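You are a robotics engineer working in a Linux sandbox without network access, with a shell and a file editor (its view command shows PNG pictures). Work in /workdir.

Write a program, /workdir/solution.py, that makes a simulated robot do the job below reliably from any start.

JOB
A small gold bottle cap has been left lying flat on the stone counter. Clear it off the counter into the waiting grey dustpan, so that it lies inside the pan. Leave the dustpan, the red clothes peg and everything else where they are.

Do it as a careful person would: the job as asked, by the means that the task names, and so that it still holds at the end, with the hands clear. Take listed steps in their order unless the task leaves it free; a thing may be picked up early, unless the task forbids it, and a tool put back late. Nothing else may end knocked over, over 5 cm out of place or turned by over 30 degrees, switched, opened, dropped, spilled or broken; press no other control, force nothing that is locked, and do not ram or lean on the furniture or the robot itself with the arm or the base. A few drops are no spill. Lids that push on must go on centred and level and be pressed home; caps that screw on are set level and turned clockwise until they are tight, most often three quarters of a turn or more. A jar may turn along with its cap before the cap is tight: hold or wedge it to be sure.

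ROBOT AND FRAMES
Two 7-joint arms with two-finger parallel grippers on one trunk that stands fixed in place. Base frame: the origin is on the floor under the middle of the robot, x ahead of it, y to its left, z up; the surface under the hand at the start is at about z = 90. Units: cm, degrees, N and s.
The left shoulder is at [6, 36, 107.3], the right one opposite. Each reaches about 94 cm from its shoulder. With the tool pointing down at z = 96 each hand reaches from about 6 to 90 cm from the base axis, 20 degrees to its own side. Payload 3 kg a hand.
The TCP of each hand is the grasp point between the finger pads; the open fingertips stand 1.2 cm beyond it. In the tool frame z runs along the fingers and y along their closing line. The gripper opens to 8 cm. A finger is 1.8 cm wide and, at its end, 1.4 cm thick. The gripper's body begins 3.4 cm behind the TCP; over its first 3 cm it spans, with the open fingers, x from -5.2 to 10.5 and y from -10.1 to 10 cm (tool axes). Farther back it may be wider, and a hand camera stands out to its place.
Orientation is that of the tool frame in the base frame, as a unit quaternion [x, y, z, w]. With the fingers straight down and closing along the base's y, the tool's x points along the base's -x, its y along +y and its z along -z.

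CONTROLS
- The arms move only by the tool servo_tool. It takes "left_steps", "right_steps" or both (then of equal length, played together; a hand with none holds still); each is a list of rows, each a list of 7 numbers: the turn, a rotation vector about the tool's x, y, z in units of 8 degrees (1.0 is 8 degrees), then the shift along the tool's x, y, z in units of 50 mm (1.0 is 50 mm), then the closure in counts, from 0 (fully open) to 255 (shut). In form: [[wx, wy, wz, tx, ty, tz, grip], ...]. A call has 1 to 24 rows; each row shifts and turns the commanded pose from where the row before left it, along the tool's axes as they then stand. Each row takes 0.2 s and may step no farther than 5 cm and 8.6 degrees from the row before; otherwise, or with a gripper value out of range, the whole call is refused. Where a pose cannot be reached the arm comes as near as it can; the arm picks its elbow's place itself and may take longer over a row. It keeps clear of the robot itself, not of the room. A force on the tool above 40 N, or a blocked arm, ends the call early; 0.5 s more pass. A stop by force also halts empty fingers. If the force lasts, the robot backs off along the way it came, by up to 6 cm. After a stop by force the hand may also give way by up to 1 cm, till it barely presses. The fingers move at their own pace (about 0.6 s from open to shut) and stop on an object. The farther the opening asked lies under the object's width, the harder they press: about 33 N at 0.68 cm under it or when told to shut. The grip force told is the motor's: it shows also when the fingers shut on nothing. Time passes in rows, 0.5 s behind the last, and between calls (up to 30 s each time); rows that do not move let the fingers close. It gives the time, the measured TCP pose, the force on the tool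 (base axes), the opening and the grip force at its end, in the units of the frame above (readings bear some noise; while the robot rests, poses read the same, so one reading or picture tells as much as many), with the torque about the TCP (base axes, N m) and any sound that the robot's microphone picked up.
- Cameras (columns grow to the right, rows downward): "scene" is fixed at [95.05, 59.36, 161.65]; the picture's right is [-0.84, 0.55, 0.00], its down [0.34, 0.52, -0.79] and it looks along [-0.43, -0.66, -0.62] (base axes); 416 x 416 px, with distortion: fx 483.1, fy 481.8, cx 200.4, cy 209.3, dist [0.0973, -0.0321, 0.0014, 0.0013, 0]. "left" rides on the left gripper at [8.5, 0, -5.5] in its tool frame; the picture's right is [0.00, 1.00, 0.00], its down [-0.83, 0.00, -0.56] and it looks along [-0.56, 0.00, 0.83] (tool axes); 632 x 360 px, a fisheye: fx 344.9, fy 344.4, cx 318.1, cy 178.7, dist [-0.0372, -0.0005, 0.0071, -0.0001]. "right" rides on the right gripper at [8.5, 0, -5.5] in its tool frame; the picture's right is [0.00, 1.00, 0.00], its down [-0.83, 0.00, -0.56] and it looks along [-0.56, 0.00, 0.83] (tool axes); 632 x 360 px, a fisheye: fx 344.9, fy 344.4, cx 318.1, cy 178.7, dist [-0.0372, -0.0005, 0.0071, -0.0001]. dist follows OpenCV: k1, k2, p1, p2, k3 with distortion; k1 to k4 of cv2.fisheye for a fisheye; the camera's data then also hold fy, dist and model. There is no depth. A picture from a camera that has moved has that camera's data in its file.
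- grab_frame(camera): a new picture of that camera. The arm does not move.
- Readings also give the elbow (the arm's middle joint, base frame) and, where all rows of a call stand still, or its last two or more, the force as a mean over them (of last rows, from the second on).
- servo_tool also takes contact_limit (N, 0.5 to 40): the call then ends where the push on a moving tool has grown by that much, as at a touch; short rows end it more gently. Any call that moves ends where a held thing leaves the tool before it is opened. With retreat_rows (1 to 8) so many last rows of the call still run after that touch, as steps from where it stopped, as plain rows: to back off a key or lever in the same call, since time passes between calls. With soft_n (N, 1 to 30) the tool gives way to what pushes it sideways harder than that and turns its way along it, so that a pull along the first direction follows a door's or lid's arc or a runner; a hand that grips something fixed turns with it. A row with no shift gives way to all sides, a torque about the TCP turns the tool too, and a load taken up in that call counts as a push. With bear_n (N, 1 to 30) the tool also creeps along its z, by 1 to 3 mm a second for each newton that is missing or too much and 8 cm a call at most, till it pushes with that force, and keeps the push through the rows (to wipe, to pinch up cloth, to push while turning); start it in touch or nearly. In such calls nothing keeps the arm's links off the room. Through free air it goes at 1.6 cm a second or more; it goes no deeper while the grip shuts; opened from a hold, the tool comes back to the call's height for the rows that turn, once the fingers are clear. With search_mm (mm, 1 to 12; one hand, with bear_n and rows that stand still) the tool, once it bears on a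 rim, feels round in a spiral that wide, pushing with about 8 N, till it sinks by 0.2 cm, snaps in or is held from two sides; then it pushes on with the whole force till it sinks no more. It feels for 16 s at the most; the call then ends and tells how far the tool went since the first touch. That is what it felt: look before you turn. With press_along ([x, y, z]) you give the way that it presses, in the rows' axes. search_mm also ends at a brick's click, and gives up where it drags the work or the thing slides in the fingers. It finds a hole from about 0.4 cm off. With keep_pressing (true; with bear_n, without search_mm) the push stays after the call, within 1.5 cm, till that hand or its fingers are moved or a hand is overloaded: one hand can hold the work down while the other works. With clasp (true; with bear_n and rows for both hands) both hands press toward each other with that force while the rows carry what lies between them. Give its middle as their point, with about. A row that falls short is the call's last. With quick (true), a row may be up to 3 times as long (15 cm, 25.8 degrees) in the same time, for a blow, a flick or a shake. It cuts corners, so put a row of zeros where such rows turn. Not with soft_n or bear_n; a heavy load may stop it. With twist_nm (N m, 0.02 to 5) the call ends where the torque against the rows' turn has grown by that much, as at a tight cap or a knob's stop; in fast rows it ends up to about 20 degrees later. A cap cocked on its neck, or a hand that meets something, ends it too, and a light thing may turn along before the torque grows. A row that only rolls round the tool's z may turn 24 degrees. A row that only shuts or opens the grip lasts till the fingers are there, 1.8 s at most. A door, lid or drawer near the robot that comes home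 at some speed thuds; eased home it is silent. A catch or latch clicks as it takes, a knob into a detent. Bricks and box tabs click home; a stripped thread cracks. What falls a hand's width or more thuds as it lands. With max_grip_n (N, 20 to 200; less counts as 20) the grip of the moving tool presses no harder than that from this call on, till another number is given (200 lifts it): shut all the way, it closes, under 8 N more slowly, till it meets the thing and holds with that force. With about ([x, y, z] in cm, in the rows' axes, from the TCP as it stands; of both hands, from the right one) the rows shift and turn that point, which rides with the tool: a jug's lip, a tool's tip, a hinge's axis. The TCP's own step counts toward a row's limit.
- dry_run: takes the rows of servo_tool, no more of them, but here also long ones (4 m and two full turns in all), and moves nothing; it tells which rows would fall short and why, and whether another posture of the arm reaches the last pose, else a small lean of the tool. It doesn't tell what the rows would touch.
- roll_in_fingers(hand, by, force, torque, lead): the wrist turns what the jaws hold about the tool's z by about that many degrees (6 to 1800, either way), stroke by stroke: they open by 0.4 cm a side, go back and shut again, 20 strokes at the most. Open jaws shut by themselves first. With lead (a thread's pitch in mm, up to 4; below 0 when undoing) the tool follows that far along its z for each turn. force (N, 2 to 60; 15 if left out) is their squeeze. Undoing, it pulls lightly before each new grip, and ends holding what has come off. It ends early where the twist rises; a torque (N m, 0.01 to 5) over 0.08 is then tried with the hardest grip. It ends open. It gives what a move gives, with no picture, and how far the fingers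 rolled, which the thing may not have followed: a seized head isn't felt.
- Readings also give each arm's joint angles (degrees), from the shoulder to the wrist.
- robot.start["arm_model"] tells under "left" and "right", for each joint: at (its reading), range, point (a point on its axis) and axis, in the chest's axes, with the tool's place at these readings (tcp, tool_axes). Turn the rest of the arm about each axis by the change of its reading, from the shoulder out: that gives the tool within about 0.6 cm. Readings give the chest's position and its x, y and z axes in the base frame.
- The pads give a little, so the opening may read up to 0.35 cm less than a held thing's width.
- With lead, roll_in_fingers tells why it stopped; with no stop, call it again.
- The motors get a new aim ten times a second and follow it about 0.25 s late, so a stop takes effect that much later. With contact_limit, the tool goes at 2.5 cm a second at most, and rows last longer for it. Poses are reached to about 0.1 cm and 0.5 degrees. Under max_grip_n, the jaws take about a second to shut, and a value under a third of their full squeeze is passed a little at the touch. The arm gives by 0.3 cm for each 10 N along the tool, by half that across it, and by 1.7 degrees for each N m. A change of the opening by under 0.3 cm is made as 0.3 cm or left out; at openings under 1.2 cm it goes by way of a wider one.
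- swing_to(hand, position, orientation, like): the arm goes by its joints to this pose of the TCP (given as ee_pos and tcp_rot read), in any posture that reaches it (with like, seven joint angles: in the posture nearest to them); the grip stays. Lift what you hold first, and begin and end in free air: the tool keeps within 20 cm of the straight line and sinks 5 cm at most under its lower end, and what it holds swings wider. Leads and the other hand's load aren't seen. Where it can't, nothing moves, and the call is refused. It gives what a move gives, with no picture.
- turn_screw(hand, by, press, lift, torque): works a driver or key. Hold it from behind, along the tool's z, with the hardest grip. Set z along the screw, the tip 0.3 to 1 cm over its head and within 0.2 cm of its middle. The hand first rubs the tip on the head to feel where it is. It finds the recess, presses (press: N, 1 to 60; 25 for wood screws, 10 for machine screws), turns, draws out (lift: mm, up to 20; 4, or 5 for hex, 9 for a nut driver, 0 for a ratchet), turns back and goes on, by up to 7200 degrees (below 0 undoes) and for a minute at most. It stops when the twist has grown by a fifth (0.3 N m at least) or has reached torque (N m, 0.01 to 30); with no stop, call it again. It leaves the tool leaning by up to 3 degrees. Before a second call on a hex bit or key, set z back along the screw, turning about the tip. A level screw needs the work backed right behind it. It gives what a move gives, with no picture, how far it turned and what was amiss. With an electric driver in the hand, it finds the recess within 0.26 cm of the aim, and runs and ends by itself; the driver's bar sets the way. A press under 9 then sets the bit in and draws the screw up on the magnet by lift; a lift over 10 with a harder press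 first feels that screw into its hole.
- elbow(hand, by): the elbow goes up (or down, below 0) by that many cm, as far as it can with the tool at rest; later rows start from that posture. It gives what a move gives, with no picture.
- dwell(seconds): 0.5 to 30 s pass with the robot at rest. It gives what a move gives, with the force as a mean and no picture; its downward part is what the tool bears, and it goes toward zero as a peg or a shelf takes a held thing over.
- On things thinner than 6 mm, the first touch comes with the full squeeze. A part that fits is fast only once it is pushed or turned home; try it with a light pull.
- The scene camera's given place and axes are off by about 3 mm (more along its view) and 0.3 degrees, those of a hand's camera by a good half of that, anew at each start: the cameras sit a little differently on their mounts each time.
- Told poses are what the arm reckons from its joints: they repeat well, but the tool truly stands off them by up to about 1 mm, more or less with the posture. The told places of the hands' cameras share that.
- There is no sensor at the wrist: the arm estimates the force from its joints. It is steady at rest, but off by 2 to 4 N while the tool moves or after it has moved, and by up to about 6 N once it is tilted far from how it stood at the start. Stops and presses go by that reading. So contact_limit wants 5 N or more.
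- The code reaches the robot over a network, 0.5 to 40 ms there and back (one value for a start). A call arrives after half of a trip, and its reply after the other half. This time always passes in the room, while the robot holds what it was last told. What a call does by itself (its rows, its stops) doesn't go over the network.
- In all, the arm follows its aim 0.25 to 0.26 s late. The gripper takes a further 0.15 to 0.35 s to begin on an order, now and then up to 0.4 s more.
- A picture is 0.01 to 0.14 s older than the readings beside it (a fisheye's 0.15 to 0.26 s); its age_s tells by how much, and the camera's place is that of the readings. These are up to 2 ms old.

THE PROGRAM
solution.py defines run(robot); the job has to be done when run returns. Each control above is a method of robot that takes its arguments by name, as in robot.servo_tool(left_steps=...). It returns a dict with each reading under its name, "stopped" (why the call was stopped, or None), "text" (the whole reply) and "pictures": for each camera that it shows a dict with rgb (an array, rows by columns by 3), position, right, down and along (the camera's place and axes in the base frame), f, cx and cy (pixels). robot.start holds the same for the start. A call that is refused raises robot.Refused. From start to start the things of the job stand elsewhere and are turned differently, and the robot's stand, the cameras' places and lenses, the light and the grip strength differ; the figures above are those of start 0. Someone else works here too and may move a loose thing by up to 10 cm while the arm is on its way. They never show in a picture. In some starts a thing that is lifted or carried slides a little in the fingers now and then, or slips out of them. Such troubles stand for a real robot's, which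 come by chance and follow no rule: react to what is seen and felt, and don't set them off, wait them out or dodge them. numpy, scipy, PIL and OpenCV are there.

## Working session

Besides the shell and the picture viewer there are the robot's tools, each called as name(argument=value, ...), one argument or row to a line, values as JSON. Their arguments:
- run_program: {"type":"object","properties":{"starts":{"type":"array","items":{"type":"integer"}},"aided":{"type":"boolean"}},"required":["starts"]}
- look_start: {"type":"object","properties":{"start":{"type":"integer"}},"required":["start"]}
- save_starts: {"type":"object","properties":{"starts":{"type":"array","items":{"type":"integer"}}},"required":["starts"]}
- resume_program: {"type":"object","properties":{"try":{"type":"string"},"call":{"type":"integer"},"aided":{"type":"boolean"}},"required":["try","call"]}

Start 0 reads:
time: 0.0
left_ee_pos: [31.43, 11.79, 127.56]
left_tcp_rot: [0.0, 1.0, -0.001, -0.001]
left_ft_force: [0.0, 0.0, 0.0]
left_moment: [0.0, 0.0, 0.0]
left_opening: 7.99
left_grasp_force: 0.1
left_joint angles: [35.2, -35.6, 5.6, 122.1, 3.3, 93.4, 39.9]
left_elbow: [-4.0, 42.1, 137.8]
right_ee_pos: [54.09, -17.69, 123.12]
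right_tcp_rot: [0.0, 1.0, 0.0, 0.001]
right_ft_force: [0.0, 0.0, 0.0]
right_moment: [0.0, 0.0, 0.0]
right_opening: 7.99
right_grasp_force: 0.1
right_joint angles: [15.1, -8.4, 5.3, 104.6, 0.8, 83.7, 20.3]
right_elbow: [9.19, -34.39, 139.82]
chest position: [0.0, 0.0, 107.29]
chest axes: [[1.0, -0.0002, 0.0], [0.0002, 1.0, 0.0], [0.0, 0.0, 1.0]]
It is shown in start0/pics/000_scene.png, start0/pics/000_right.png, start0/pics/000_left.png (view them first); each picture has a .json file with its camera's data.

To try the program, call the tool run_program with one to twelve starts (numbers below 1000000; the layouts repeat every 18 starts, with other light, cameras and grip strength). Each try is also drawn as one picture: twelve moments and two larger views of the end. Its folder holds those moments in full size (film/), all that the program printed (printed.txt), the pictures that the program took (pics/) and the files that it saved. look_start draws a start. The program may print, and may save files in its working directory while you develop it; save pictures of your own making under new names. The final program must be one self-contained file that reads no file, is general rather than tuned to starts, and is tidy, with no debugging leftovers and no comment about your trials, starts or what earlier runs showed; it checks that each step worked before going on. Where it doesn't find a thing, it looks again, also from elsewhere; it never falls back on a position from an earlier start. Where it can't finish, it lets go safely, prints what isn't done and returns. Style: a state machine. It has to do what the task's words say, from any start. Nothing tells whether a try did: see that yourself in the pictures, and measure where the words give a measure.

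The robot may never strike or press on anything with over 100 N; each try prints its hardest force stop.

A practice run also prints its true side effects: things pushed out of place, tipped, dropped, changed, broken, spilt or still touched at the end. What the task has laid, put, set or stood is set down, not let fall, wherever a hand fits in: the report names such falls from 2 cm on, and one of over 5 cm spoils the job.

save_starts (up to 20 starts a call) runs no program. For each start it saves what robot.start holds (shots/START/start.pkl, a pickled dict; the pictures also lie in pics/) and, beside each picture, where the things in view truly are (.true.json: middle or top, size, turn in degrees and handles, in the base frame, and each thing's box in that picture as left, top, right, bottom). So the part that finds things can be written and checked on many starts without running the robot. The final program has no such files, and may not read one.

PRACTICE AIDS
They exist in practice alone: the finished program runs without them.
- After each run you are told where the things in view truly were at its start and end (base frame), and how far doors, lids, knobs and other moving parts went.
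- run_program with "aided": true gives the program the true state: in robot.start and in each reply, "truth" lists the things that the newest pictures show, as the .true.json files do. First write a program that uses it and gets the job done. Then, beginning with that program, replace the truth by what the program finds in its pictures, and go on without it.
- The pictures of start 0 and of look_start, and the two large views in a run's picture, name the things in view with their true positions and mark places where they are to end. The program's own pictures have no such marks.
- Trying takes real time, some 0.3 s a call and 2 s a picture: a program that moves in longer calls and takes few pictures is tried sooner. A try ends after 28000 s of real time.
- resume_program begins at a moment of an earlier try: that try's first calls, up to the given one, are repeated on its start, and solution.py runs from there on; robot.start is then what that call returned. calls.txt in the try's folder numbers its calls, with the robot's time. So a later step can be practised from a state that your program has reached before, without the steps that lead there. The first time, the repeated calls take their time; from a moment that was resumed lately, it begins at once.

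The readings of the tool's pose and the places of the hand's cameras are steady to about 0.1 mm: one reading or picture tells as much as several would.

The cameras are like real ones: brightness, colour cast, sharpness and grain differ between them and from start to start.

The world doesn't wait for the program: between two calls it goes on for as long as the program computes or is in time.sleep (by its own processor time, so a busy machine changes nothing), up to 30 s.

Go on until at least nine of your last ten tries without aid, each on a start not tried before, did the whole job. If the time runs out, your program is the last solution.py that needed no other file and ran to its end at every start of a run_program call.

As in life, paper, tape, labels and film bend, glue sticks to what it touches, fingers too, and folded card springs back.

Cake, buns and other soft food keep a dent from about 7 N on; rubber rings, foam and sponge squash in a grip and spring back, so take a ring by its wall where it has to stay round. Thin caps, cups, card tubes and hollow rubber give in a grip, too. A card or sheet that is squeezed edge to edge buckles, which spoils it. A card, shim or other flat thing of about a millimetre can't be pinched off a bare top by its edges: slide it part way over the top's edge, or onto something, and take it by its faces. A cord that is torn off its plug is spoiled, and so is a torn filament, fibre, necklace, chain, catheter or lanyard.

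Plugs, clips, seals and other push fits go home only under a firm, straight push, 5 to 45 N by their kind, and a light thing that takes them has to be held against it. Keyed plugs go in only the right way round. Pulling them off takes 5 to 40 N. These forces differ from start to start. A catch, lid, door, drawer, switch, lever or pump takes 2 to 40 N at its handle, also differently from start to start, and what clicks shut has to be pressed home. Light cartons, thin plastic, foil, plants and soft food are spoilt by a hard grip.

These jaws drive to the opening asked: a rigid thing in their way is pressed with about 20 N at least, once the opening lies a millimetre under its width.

```bash
cd /workdir; ls -laR . | head -50; cat start0/pics/*.json
```

```text
.:
total 16
drwxr-xr-x  4 agent agent 4096 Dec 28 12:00 .
drwxr-xr-x 22 root  root  4096 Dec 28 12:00 ..
drwxr-xr-x  2 agent agent 4096 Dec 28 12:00 pics
drwxr-xr-x  3 agent agent 4096 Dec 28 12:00 start0

./pics:
total 8
drwxr-xr-x 2 agent agent 4096 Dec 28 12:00 .
drwxr-xr-x 4 agent agent 4096 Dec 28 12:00 ..

./start0:
total 12
drwxr-xr-x 3 agent agent 4096 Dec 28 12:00 .
drwxr-xr-x 4 agent agent 4096 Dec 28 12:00 ..
drwxr-xr-x 2 agent agent 4096 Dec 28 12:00 pics

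./start0/pics:
total 1048
drwxr-xr-x 2 agent agent   4096 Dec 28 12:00 .
drwxr-xr-x 3 agent agent   4096 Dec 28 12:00 ..
-rw-r--r-- 1 agent agent    269 Jan  1  1970 000_left.json
-rw-r--r-- 1 agent agent 384415 Jan  1  1970 000_left.png
-rw-r--r-- 1 agent agent    270 Jan  1  1970 000_right.json
-rw-r--r-- 1 agent agent 379931 Jan  1  1970 000_right.png
-rw-r--r-- 1 agent agent    273 Jan  1  1970 000_scene.json
-rw-r--r-- 1 agent agent 284897 Jan  1  1970 000_scene.png
{"position": [22.93, 11.69, 132.93], "right": [-0.0, 1.0, 0.0004], "down": [0.8268, -0.0002, 0.5624], "along": [0.5624, 0.0003, -0.8268], "f": 344.9, "cx": 318.1, "cy": 178.7, "fy": 344.4, "dist": [-0.0372, -0.0005, 0.0071, -0.0001], "model": "fisheye", "age_s": 0.192}{"position": [45.57, -17.7, 128.61], "right": [0.0005, 1.0, 0.0009], "down": [0.8257, -0.001, 0.5641], "along": [0.5641, 0.0005, -0.8257], "f": 344.9, "cx": 318.1, "cy": 178.7, "fy": 344.4, "dist": [-0.0372, -0.0005, 0.0071, -0.0001], "model": "fisheye", "age_s": 0.179}{"position": [95.05, 59.36, 161.65], "right": [-0.8353, 0.5499, 0.0], "down": [0.3406, 0.5174, -0.785], "along": [-0.4316, -0.6557, -0.6195], "f": 483.1, "cx": 200.4, "cy": 209.3, "fy": 481.8, "dist": [0.0973, -0.0321, 0.0014, 0.0013, 0], "model": "radial", "age_s": 0.058}
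```

View /workdir/start0/pics/000_scene.png

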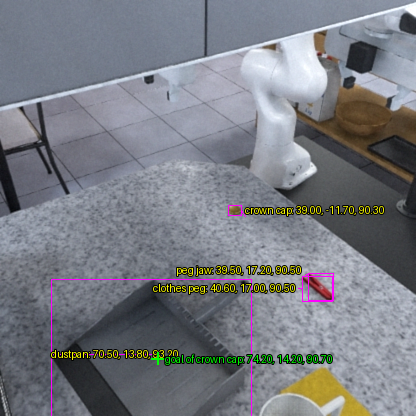

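View /workdir/start0/pics/000_right.png

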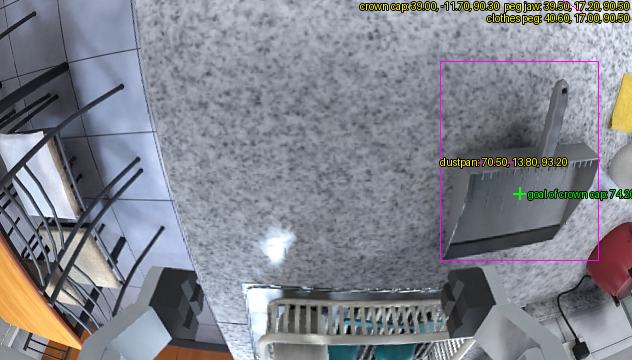

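View /workdir/start0/pics/000_left.png

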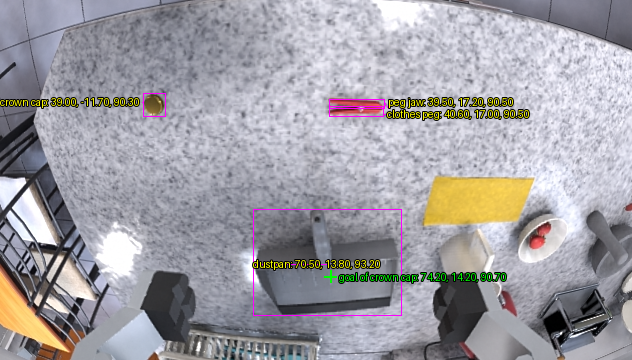

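save_starts(
  starts=[0,1,2,3,4,5,6,7,8,9,10,11,12,13,14,15,16,17],
)

```text
shots/0: start.pkl, pics/000_scene.true.json, pics/000_right.true.json, pics/000_left.true.json
shots/1: start.pkl, pics/000_scene.true.json, pics/000_right.true.json, pics/000_left.true.json
shots/2: start.pkl, pics/000_scene.true.json, pics/000_right.true.json, pics/000_left.true.json
shots/3: start.pkl, pics/000_scene.true.json, pics/000_right.true.json, pics/000_left.true.json
shots/4: start.pkl, pics/000_scene.true.json, pics/000_right.true.json, pics/000_left.true.json
shots/5: start.pkl, pics/000_scene.true.json, pics/000_right.true.json, pics/000_left.true.json
shots/6: start.pkl, pics/000_scene.true.json, pics/000_right.true.json, pics/000_left.true.json
shots/7: start.pkl, pics/000_scene.true.json, pics/000_right.true.json, pics/000_left.true.json
shots/8: start.pkl, pics/000_scene.true.json, pics/000_right.true.json, pics/000_left.true.json
shots/9: start.pkl, pics/000_scene.true.json, pics/000_right.true.json, pics/000_left.true.json
shots/10: start.pkl, pics/000_scene.true.json, pics/000_right.true.json, pics/000_left.true.json
shots/11: start.pkl, pics/000_scene.true.json, pics/000_right.true.json, pics/000_left.true.json
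shots/12: start.pkl, pics/000_scene.true.json, pics/000_right.true.json, pics/000_left.true.json
shots/13: start.pkl, pics/000_scene.true.json, pics/000_right.true.json, pics/000_left.true.json
shots/14: start.pkl, pics/000_scene.true.json, pics/000_right.true.json, pics/000_left.true.json
shots/15: start.pkl, pics/000_scene.true.json, pics/000_right.true.json, pics/000_left.true.json
shots/16: start.pkl, pics/000_scene.true.json, pics/000_right.true.json, pics/000_left.true.json
shots/17: start.pkl, pics/000_scene.true.json, pics/000_right.true.json, pics/000_left.true.json
```

```bash
cd /workdir; ls -R shots/0; cat shots/0/pics/*.true.json; python3 -c "
import pickle
d=pickle.load(open('shots/0/start.pkl','rb'))
for k,v in d.items():
    if k=='pictures':
        for c,p in v.items(): print(c,{a:(b if a!='rgb' else b.shape) for a,b in p.items()})
    else: print(k,repr(v))
"; nproc; free -g; python3 -c "import cv2,scipy,numpy;print(cv2.__version__,scipy.__version__,numpy.__version__)"; pip list 2>/dev/null
```

```text
shots/0:
pics
start.pkl

shots/0/pics:
000_left.json
000_left.png
000_left.true.json
000_right.json
000_right.png
000_right.true.json
000_scene.json
000_scene.png
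000_scene.true.json
{"time_s": 0.0, "things": [{"name": "crown cap", "centre": [39.0, -11.7, 90.3], "size": [3.3, 3.3, 0.6], "yaw": 90.0, "tilt": 0, "foot_top_z": [90.0, 90.6], "box": [143, 93, 165, 116]}, {"name": "dustpan", "centre": [70.5, 13.8, 93.2], "size": [34.3, 24.5, 6.4], "yaw": 7.0, "tilt": 0, "foot_top_z": [90.0, 96.4], "handles": [[58.7, 12.3, 94.9]], "box": [253, 209, 401, 315]}, {"name": "peg jaw", "centre": [39.5, 17.2, 90.5], "moves": "turns", "axis": [0.05, 0.0, 1.0], "pivot": [40.0, 17.6, 90.5], "now": -0.0, "shut_open": [0.0, 18.0], "box": [329, 99, 384, 108]}, {"name": "clothes peg", "centre": [40.6, 17.0, 90.5], "size": [7.2, 0.9, 1.0], "yaw": -90.0, "tilt": 3, "foot_top_z": [90.0, 91.0], "box": [329, 106, 383, 116]}]}{"time_s": 0.0, "things": [{"name": "crown cap", "centre": [39.0, -11.7, 90.3], "size": [3.3, 3.3, 0.6], "yaw": 90.0, "tilt": 0, "foot_top_z": [90.0, 90.6], "box": [360, -91, 394, -61]}, {"name": "dustpan", "centre": [70.5, 13.8, 93.2], "size": [34.3, 24.5, 6.4], "yaw": 7.0, "tilt": 0, "foot_top_z": [90.0, 96.4], "handles": [[58.7, 12.3, 94.9]], "box": [440, 61, 598, 260]}, {"name": "peg jaw", "centre": [39.5, 17.2, 90.5], "moves": "turns", "axis": [0.05, 0.0, 1.0], "pivot": [40.0, 17.6, 90.5], "now": -0.0, "shut_open": [0.0, 18.0], "box": [564, -34, 604, -11]}, {"name": "clothes peg", "centre": [40.6, 17.0, 90.5], "size": [7.2, 0.9, 1.0], "yaw": -90.0, "tilt": 3, "foot_top_z": [90.0, 91.0], "box": [560, -32, 605, -2]}]}{"time_s": 0.0, "things": [{"name": "crown cap", "centre": [39.0, -11.7, 90.3], "size": [3.3, 3.3, 0.6], "yaw": 90.0, "tilt": 0, "foot_top_z": [90.0, 90.6], "box": [228, 205, 241, 215]}, {"name": "dustpan", "centre": [70.5, 13.8, 93.2], "size": [34.3, 24.5, 6.4], "yaw": 7.0, "tilt": 0, "foot_top_z": [90.0, 96.4], "handles":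 [[58.7, 12.3, 94.9]], "box": [51, 279, 251, 427]}, {"name": "peg jaw", "centre": [39.5, 17.2, 90.5], "moves": "turns", "axis": [0.05, 0.0, 1.0], "pivot": [40.0, 17.6, 90.5], "now": -0.0, "shut_open": [0.0, 18.0], "box": [308, 273, 333, 300]}, {"name": "clothes peg", "centre": [40.6, 17.0, 90.5], "size": [7.2, 0.9, 1.0], "yaw": -90.0, "tilt": 3, "foot_top_z": [90.0, 91.0], "box": [302, 276, 332, 301]}]}stopped None
text 'time: 0.0\nleft_ee_pos: [31.43, 11.79, 127.56]\nleft_tcp_rot: [0.0, 1.0, -0.001, -0.001]\nleft_ft_force: [0.0, 0.0, 0.0]\nleft_moment: [0.0, 0.0, 0.0]\nleft_opening: 7.99\nleft_grasp_force: 0.1\nleft_joint angles: [35.2, -35.6, 5.6, 122.1, 3.3, 93.4, 39.9]\nleft_elbow: [-4.0, 42.1, 137.8]\nright_ee_pos: [54.09, -17.69, 123.12]\nright_tcp_rot: [0.0, 1.0, 0.0, 0.001]\nright_ft_force: [0.0, 0.0, 0.0]\nright_moment: [0.0, 0.0, 0.0]\nright_opening: 7.99\nright_grasp_force: 0.1\nright_joint angles: [15.1, -8.4, 5.3, 104.6, 0.8, 83.7, 20.3]\nright_elbow: [9.19, -34.39, 139.82]\nchest position: [0.0, 0.0, 107.29]\nchest axes: [[1.0, -0.0002, 0.0], [0.0002, 1.0, 0.0], [0.0, 0.0, 1.0]]'
time 0.0
left_ee_pos [31.43, 11.79, 127.56]
left_tcp_rot [0.0, 1.0, -0.001, -0.001]
left_ft_force [0.0, 0.0, 0.0]
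left_moment [0.0, 0.0, 0.0]
left_opening 7.99
left_grasp_force 0.1
left_joint angles [35.2, -35.6, 5.6, 122.1, 3.3, 93.4, 39.9]
left_elbow [-4.0, 42.1, 137.8]
right_ee_pos [54.09, -17.69, 123.12]
right_tcp_rot [0.0, 1.0, 0.0, 0.001]
right_ft_force [0.0, 0.0, 0.0]
right_moment [0.0, 0.0, 0.0]
right_opening 7.99
right_grasp_force 0.1
right_joint angles [15.1, -8.4, 5.3, 104.6, 0.8, 83.7, 20.3]
right_elbow [9.19, -34.39, 139.82]
chest position [0.0, 0.0, 107.29]
chest axes [[1.0, -0.0002, 0.0], [0.0002, 1.0, 0.0], [0.0, 0.0, 1.0]]
scene {'position': array([ 95.05,  59.36, 161.65]), 'right': array([-0.8353,  0.5499,  0.    ]), 'down': array([ 0.3406,  0.5174, -0.785 ]), 'along': array([-0.4316, -0.6557, -0.6195]), 'f': 483.1, 'cx': 200.4, 'cy': 209.3, 'fy': 481.8, 'dist': array([ 0.0973, -0.0321,  0.0014,  0.0013,  0.    ]), 'model': 'radial', 'age_s': 0.058, 'rgb': (416, 416, 3)}
right {'position': array([ 45.57, -17.7 , 128.61]), 'right': array([5.e-04, 1.e+00, 9.e-04]), 'down': array([ 0.8257, -0.001 ,  0.5641]), 'along': array([ 5.641e-01,  5.000e-04, -8.257e-01]), 'f': 344.9, 'cx': 318.1, 'cy': 178.7, 'fy': 344.4, 'dist': array([-0.0372, -0.0005,  0.0071, -0.0001]), 'model': 'fisheye', 'age_s': 0.179, 'rgb': (360, 632, 3)}
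left {'position': array([ 22.93,  11.69, 132.93]), 'right': array([-0.e+00,  1.e+00,  4.e-04]), 'down': array([ 8.268e-01, -2.000e-04,  5.624e-01]), 'along': array([ 5.624e-01,  3.000e-04, -8.268e-01]), 'f': 344.9, 'cx': 318.1, 'cy': 178.7, 'fy': 344.4, 'dist': array([-0.0372, -0.0005,  0.0071, -0.0001]), 'model': 'fisheye', 'age_s': 0.192, 'rgb': (360, 632, 3)}
arm_model {'left': {'at': [35.19, -35.61, 5.56, 122.1, 3.33, 93.4, 39.9], 'range': [[-164.0, 164.0], [-99.0, 99.0], [-164.0, 164.0], [6.0, 174.0], [-164.0, 164.0], [-33.0, 179.0], [-209.0, 119.0]], 'point': [[6.0, 36.0, 0.0], [6.0, 36.0, 0.0], [-9.04, 46.6, 25.69], [-4.04, 42.1, 30.47], [24.69, 17.47, 40.96], [24.69, 17.47, 40.96], [31.43, 11.81, 30.26]], 'axis': [[0.0, 0.0, -1.0], [0.5763, 0.8172, 0.0], [0.4759, -0.3356, -0.813], [0.6379, 0.768, 0.0564], [-0.7658, 0.6404, -0.059], [0.6416, 0.7671, -0.0016], [0.0012, 0.001, 1.0]], 'slides': [False, False, False, False, False, False, False], 'tcp': [31.42, 11.8, 20.26], 'tool_axes': [[-1.0, 0.0001, 0.0012], [0.0001, 1.0, -0.001], [-0.0012, -0.001, -1.0]]}, 'right': {'at': [15.13, -8.44, 5.26, 104.64, 0.75, 83.71, 20.28], 'range': [[-164.0, 164.0], [-99.0, 99.0], [-164.0, 164.0], [6.0, 174.0], [-164.0, 164.0], [-33.0, 179.0], [-209.0, 119.0]], 'point': [[6.0, -36.0, 0.0], [6.0, -36.0, 0.0], [1.52, -37.21, 31.26], [9.17, -34.36, 32.46], [45.78, -20.73, 36.49], [45.78, -20.73, 36.49], [54.05, -17.68, 25.8]], 'axis': [[0.0, 0.0, 1.0], [-0.261, 0.9653, 0.0], [-0.1417, -0.0383, 0.9892], [-0.3475, 0.9376, -0.0135], [0.9326, 0.3441, -0.1086], [-0.3462, 0.9382, -0.0004], [0.0011, -0.0001, -1.0]], 'slides': [False, False, False, False, False, False, False], 'tcp': [54.06, -17.68, 15.8], 'tool_axes': [[-1.0, 0.0004, -0.0011], [0.0004, 1.0, -0.0001], [0.0011, -0.0001, -1.0]]}}
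2
               total        used        free      shared  buff/cache   available
Mem:               3           0           3           0           0           3
Swap:              0           0           0
4.12.0 1.16.1 2.3.5
```

```bash
cd /workdir; cat > tab.py <<'E'
import pickle,json,sys,glob
import numpy as np
from PIL import Image
for s in sorted(int(p.split('/')[1]) for p in glob.glob('shots/*')):
    d=pickle.load(open(f'shots/{s}/start.pkl','rb'))
    T={};seen={}
    for c in('scene','left','right'):
        for t in json.load(open(f'shots/{s}/pics/000_{c}.true.json'))['things']:
            T[t['name']]=t; seen.setdefault(t['name'],[]).append(c[0])
    print(s,'L',d['left_ee_pos'],'R',d['right_ee_pos'],'cam',d['pictures']['scene']['position'],d['chest position'])
    for n,t in T.items():
        if n=='peg jaw':continue
        print('    ',n,t['centre'],t.get('size'),t.get('yaw'),t.get('handles',''),t.get('foot_top_z'),seen[n])
E
python3 tab.py
python3 - <<'E'
from PIL import Image
for k in range(6):
    W=Image.new('RGB',(416+632*2,416*3))
    for i in range(3):
        s=k*3+i
        W.paste(Image.open(f'/workdir/shots/{s}/pics/000_scene.png'),(0,416*i))
        W.paste(Image.open(f'/workdir/shots/{s}/pics/000_left.png'),(416,416*i))
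        W.paste(Image.open(f'/workdir/shots/{s}/pics/000_right.png'),(416+632,416*i))
    W.save(f'/tmp/m{k}.png')
E
```

```text
0 L [31.43, 11.79, 127.56] R [54.09, -17.69, 123.12] cam [ 95.05  59.36 161.65] [0.0, 0.0, 107.29]
     crown cap [39.0, -11.7, 90.3] [3.3, 3.3, 0.6] 90.0  [90.0, 90.6] ['s', 'l', 'r']
     dustpan [70.5, 13.8, 93.2] [34.3, 24.5, 6.4] 7.0 [[58.7, 12.3, 94.9]] [90.0, 96.4] ['s', 'l', 'r']
     clothes peg [40.6, 17.0, 90.5] [7.2, 0.9, 1.0] -90.0  [90.0, 91.0] ['s', 'l', 'r']
1 L [62.01, 15.56, 117.92] R [41.79, -31.88, 120.47] cam [100.38 -33.3  170.91] [-0.01, 0.01, 107.3]
     crown cap [35.7, -15.5, 90.3] [3.3, 3.3, 0.6] -134.0  [90.0, 90.6] ['s', 'l', 'r']
     dustpan [60.6, -3.0, 93.2] [34.3, 24.5, 6.4] 126.0 [[67.5, -12.6, 94.9]] [90.0, 96.4] ['s', 'l', 'r']
     milk jug [60.7, 39.0, 96.0] [13.7, 8.6, 12.0] 0.0  [90.0, 102.0] ['s', 'l', 'r']
     clothes peg [35.6, 16.0, 90.5] [7.2, 0.9, 1.0] -90.0  [90.0, 91.0] ['s', 'l', 'r']
     wiping cloth [51.4, 40.0, 90.1] None None  None ['s', 'l', 'r']
2 L [49.45, 30.67, 119.51] R [50.38, -13.02, 125.91] cam [132.23 -19.51 163.99] [-0.01, 0.01, 107.31]
     crown cap [48.7, 11.2, 90.3] [3.3, 3.3, 0.6] -172.0  [90.0, 90.6] ['s', 'l', 'r']
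     dustpan [83.0, -7.8, 93.2] [34.3, 24.5, 6.4] 94.0 [[83.7, -19.6, 94.9]] [90.0, 96.4] ['s', 'l', 'r']
     clothes peg [45.9, 23.0, 90.5] [7.2, 0.9, 1.0] -90.0  [90.0, 91.0] ['s', 'l', 'r']
     wiping cloth [66.4, 50.0, 90.1] None None  None ['s', 'l', 'r']
     milk jug [75.7, 49.0, 96.0] [13.7, 8.6, 12.0] 0.0  [90.0, 102.0] ['s', 'l', 'r']
3 L [29.91, 15.33, 128.26] R [51.5, -17.44, 121.54] cam [ 85.55  64.54 158.12] [-0.01, -0.02, 107.31]
     crown cap [38.7, -5.2, 90.3] [3.3, 3.3, 0.6] 167.0  [90.0, 90.6] ['s', 'l', 'r']
     dustpan [68.6, 7.8, 93.2] [34.3, 24.5, 6.4] 11.0 [[57.0, 5.6, 94.9]] [90.0, 96.4] ['s', 'l', 'r']
     clothes peg [35.6, 11.8, 90.5] [7.2, 0.9, 1.0] -90.0  [90.0, 91.0] ['s', 'l', 'r']
4 L [38.47, 14.32, 126.94] R [59.07, -26.49, 125.55] cam [121.6  -15.19 159.36] [0.01, -0.0, 107.3]
     crown cap [39.7, 15.2, 90.3] [3.3, 3.3, 0.6] -154.0  [90.0, 90.6] ['s', 'l', 'r']
     dustpan [65.9, -15.4, 93.2] [34.3, 24.5, 6.4] -178.0 [[77.7, -15.1, 94.9]] [90.0, 96.4] ['s', 'l', 'r']
     clothes peg [45.6, 18.2, 90.5] [7.2, 0.9, 1.0] -90.0  [90.0, 91.0] ['s', 'l', 'r']
5 L [32.61, 8.17, 120.9] R [57.37, -37.44, 119.04] cam [108.39 -55.26 162.49] [-0.0, 0.01, 107.29]
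     crown cap [33.3, -6.2, 90.3] [3.3, 3.3, 0.6] 132.0  [90.0, 90.6] ['s', 'l', 'r']
     dustpan [74.1, -6.1, 93.2] [34.3, 24.5, 6.4] 104.0 [[77.0, -17.6, 94.9]] [90.0, 96.4] ['s', 'l', 'r']
     clothes peg [39.6, 18.0, 90.5] [7.2, 0.9, 1.0] -90.0  [90.0, 91.0] ['s', 'l', 'r']
6 L [33.31, 4.31, 127.57] R [53.5, -33.89, 122.23] cam [150.41 -51.14 175.32] [-0.02, -0.0, 107.3]
     crown cap [43.6, -13.0, 90.3] [3.3, 3.3, 0.6] -160.0  [90.0, 90.6] ['s', 'l', 'r']
     dustpan [69.1, -10.5, 93.2] [34.3, 24.5, 6.4] 138.0 [[77.9, -18.5, 94.9]] [90.0, 96.4] ['s', 'l', 'r']
     clothes peg [40.6, -4.3, 90.5] [7.2, 0.9, 1.0] -90.0  [90.0, 91.0] ['s', 'l', 'r']
7 L [38.41, 14.55, 123.52] R [50.36, -24.01, 127.51] cam [105.81 -46.62 176.94] [-0.0, -0.0, 107.29]
     crown cap [40.6, 2.0, 90.3] [3.3, 3.3, 0.6] -82.0  [90.0, 90.6] ['s', 'l', 'r']
     dustpan [77.6, -4.0, 93.2] [34.3, 24.5, 6.4] 138.0 [[86.4, -12.0, 94.9]] [90.0, 96.4] ['s', 'l', 'r']
     clothes peg [48.9, 13.0, 90.5] [7.2, 0.9, 1.0] -90.0  [90.0, 91.0] ['s', 'l', 'r']
8 L [48.48, -1.75, 119.23] R [44.48, -39.87, 127.86] cam [135.73 -69.04 182.98] [-0.0, 0.0, 107.3]
     crown cap [36.3, -12.7, 90.3] [3.3, 3.3, 0.6] 42.0  [90.0, 90.6] ['s', 'l', 'r']
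     dustpan [64.2, -27.1, 93.2] [34.3, 24.5, 6.4] 167.0 [[75.8, -29.9, 94.9]] [90.0, 96.4] ['s', 'l', 'r']
     clothes peg [40.6, 3.9, 90.5] [7.2, 0.9, 1.0] -90.0  [90.0, 91.0] ['s', 'l', 'r']
9 L [40.5, 6.44, 127.45] R [44.62, -34.33, 126.34] cam [104.59 -38.18 156.57] [0.02, -0.02, 107.3]
     crown cap [38.4, -0.7, 90.3] [3.3, 3.3, 0.6] -111.0  [90.0, 90.6] ['s', 'l', 'r']
     dustpan [54.0, -17.4, 93.2] [34.3, 24.5, 6.4] 3.0 [[42.2, -18.1, 94.9]] [90.0, 96.4] ['s', 'l', 'r']
     clothes peg [37.7, 23.0, 90.5] [7.2, 0.9, 1.0] -90.0  [90.0, 91.0] ['s', 'l', 'r']
10 L [48.59, 27.83, 119.6] R [50.6, -15.54, 124.9] cam [ 80.91 -60.95 212.06] [-0.01, 0.0, 107.3]
     crown cap [44.3, -9.3, 90.3] [3.3, 3.3, 0.6] -112.0  [90.0, 90.6] ['s', 'l', 'r']
     dustpan [80.3, 14.3, 93.2] [34.3, 24.5, 6.4] -149.0 [[90.4, 20.3, 94.9]] [90.0, 96.4] ['s', 'l', 'r']
     clothes peg [50.6, 10.6, 90.5] [7.2, 0.9, 1.0] -90.0  [90.0, 91.0] ['s', 'l', 'r']
     wiping cloth [66.4, 45.0, 90.1] None None  None ['s', 'l', 'r']
     pen [64.8, 1.3, 158.5] [12.0, 0.8, 1.1] -55.0  [157.8, 159.1] ['s', 'l', 'r']
     milk jug [75.7, 44.0, 96.0] [13.7, 8.6, 12.0] 0.0  [90.0, 102.0] ['s', 'l', 'r']
     balm tin [58.5, 6.7, 158.9] [4.1, 4.1, 1.8] -90.0  [158.0, 159.8] ['s', 'l', 'r']
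11 L [58.85, 5.61, 115.48] R [49.39, -30.49, 126.31] cam [121.38 -47.28 187.76] [-0.0, -0.01, 107.31]
     crown cap [38.3, -17.1, 90.3] [3.3, 3.3, 0.6] -160.0  [90.0, 90.6] ['s', 'l', 'r']
     dustpan [59.0, -0.6, 93.2] [34.3, 24.5, 6.4] -107.0 [[62.5, 10.8, 94.9]] [90.0, 96.4] ['s', 'l', 'r']
     clothes peg [38.5, 13.0, 90.5] [7.2, 0.9, 1.0] -90.0  [90.0, 91.0] ['s', 'l', 'r']
     milk jug [60.7, 39.0, 96.0] [13.7, 8.6, 12.0] 0.0  [90.0, 102.0] ['s', 'l', 'r']
     wiping cloth [51.4, 40.0, 90.1] None None  None ['s', 'l', 'r']
12 L [31.59, 11.39, 128.44] R [52.53, -34.92, 120.42] cam [ 97.73 -42.12 173.13] [-0.0, 0.01, 107.3]
     crown cap [33.0, -6.8, 90.3] [3.3, 3.3, 0.6] -18.0  [90.0, 90.6] ['s', 'l', 'r']
     dustpan [59.8, -10.2, 93.2] [34.3, 24.5, 6.4] 43.0 [[51.0, -18.3, 94.9]] [90.0, 96.4] ['s', 'l', 'r']
     clothes peg [35.6, 14.9, 90.5] [7.2, 0.9, 1.0] -90.0  [90.0, 91.0] ['s', 'l', 'r']
13 L [48.46, -2.31, 115.39] R [49.1, -47.74, 127.34] cam [ 97.33 -78.1  157.  ] [-0.0, 0.01, 107.32]
     crown cap [31.6, -17.7, 90.3] [3.3, 3.3, 0.6] -163.0  [90.0, 90.6] ['s', 'l', 'r']
     dustpan [59.1, -25.6, 93.2] [34.3, 24.5, 6.4] 135.0 [[67.4, -34.1, 94.9]] [90.0, 96.4] ['s', 'l', 'r']
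     clothes peg [35.6, 1.7, 90.5] [7.2, 0.9, 1.0] -90.0  [90.0, 91.0] ['s', 'l', 'r']
     milk jug [60.7, 34.0, 96.0] [13.7, 8.6, 12.0] 0.0  [90.0, 102.0] ['s', 'l', 'r']
14 L [29.65, 15.74, 122.06] R [55.08, -13.62, 119.41] cam [128.42 -25.02 201.42] [-0.0, -0.01, 107.3]
     crown cap [37.6, 11.0, 90.3] [3.3, 3.3, 0.6] -156.0  [90.0, 90.6] ['s', 'l', 'r']
     dustpan [71.1, 0.2, 93.2] [34.3, 24.5, 6.4] -80.0 [[69.0, 11.9, 94.9]] [90.0, 96.4] ['s', 'l', 'r']
     clothes peg [35.6, 32.5, 90.5] [7.2, 0.9, 1.0] -90.0  [90.0, 91.0] ['s', 'l', 'r']
15 L [35.95, 19.8, 123.24] R [60.77, -20.91, 123.73] cam [154.11 -31.9  183.41] [-0.01, 0.01, 107.29]
     crown cap [42.7, 14.9, 90.3] [3.3, 3.3, 0.6] 60.0  [90.0, 90.6] ['s', 'l', 'r']
     dustpan [71.5, -7.7, 93.2] [34.3, 24.5, 6.4] 137.0 [[80.2, -15.7, 94.9]] [90.0, 96.4] ['s', 'l', 'r']
     clothes peg [37.5, 23.0, 90.5] [7.2, 0.9, 1.0] -90.0  [90.0, 91.0] ['s', 'l', 'r']
16 L [36.9, 17.93, 120.93] R [50.11, -29.0, 126.25] cam [128.41 -49.03 180.1 ] [-0.01, -0.01, 107.29]
     crown cap [43.1, 8.6, 90.3] [3.3, 3.3, 0.6] -1.0  [90.0, 90.6] ['s', 'l', 'r']
     dustpan [52.6, -10.8, 93.2] [34.3, 24.5, 6.4] -15.0 [[41.2, -7.6, 94.9]] [90.0, 96.4] ['s', 'l', 'r']
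     clothes peg [40.6, 16.0, 90.5] [7.2, 0.9, 1.0] -90.0  [90.0, 91.0] ['s', 'l', 'r']
17 L [37.42, 16.86, 123.07] R [54.72, -21.06, 125.26] cam [111.82 -28.53 171.58] [0.01, -0.0, 107.3]
     crown cap [40.1, -5.9, 90.3] [3.3, 3.3, 0.6] -107.0  [90.0, 90.6] ['s', 'l', 'r']
     dustpan [79.0, 16.1, 93.2] [34.3, 24.5, 6.4] -164.0 [[90.4, 19.3, 94.9]] [90.0, 96.4] ['s', 'l', 'r']
     clothes peg [45.6, 27.2, 90.5] [7.2, 0.9, 1.0] -90.0  [90.0, 91.0] ['s', 'l', 'r']
```

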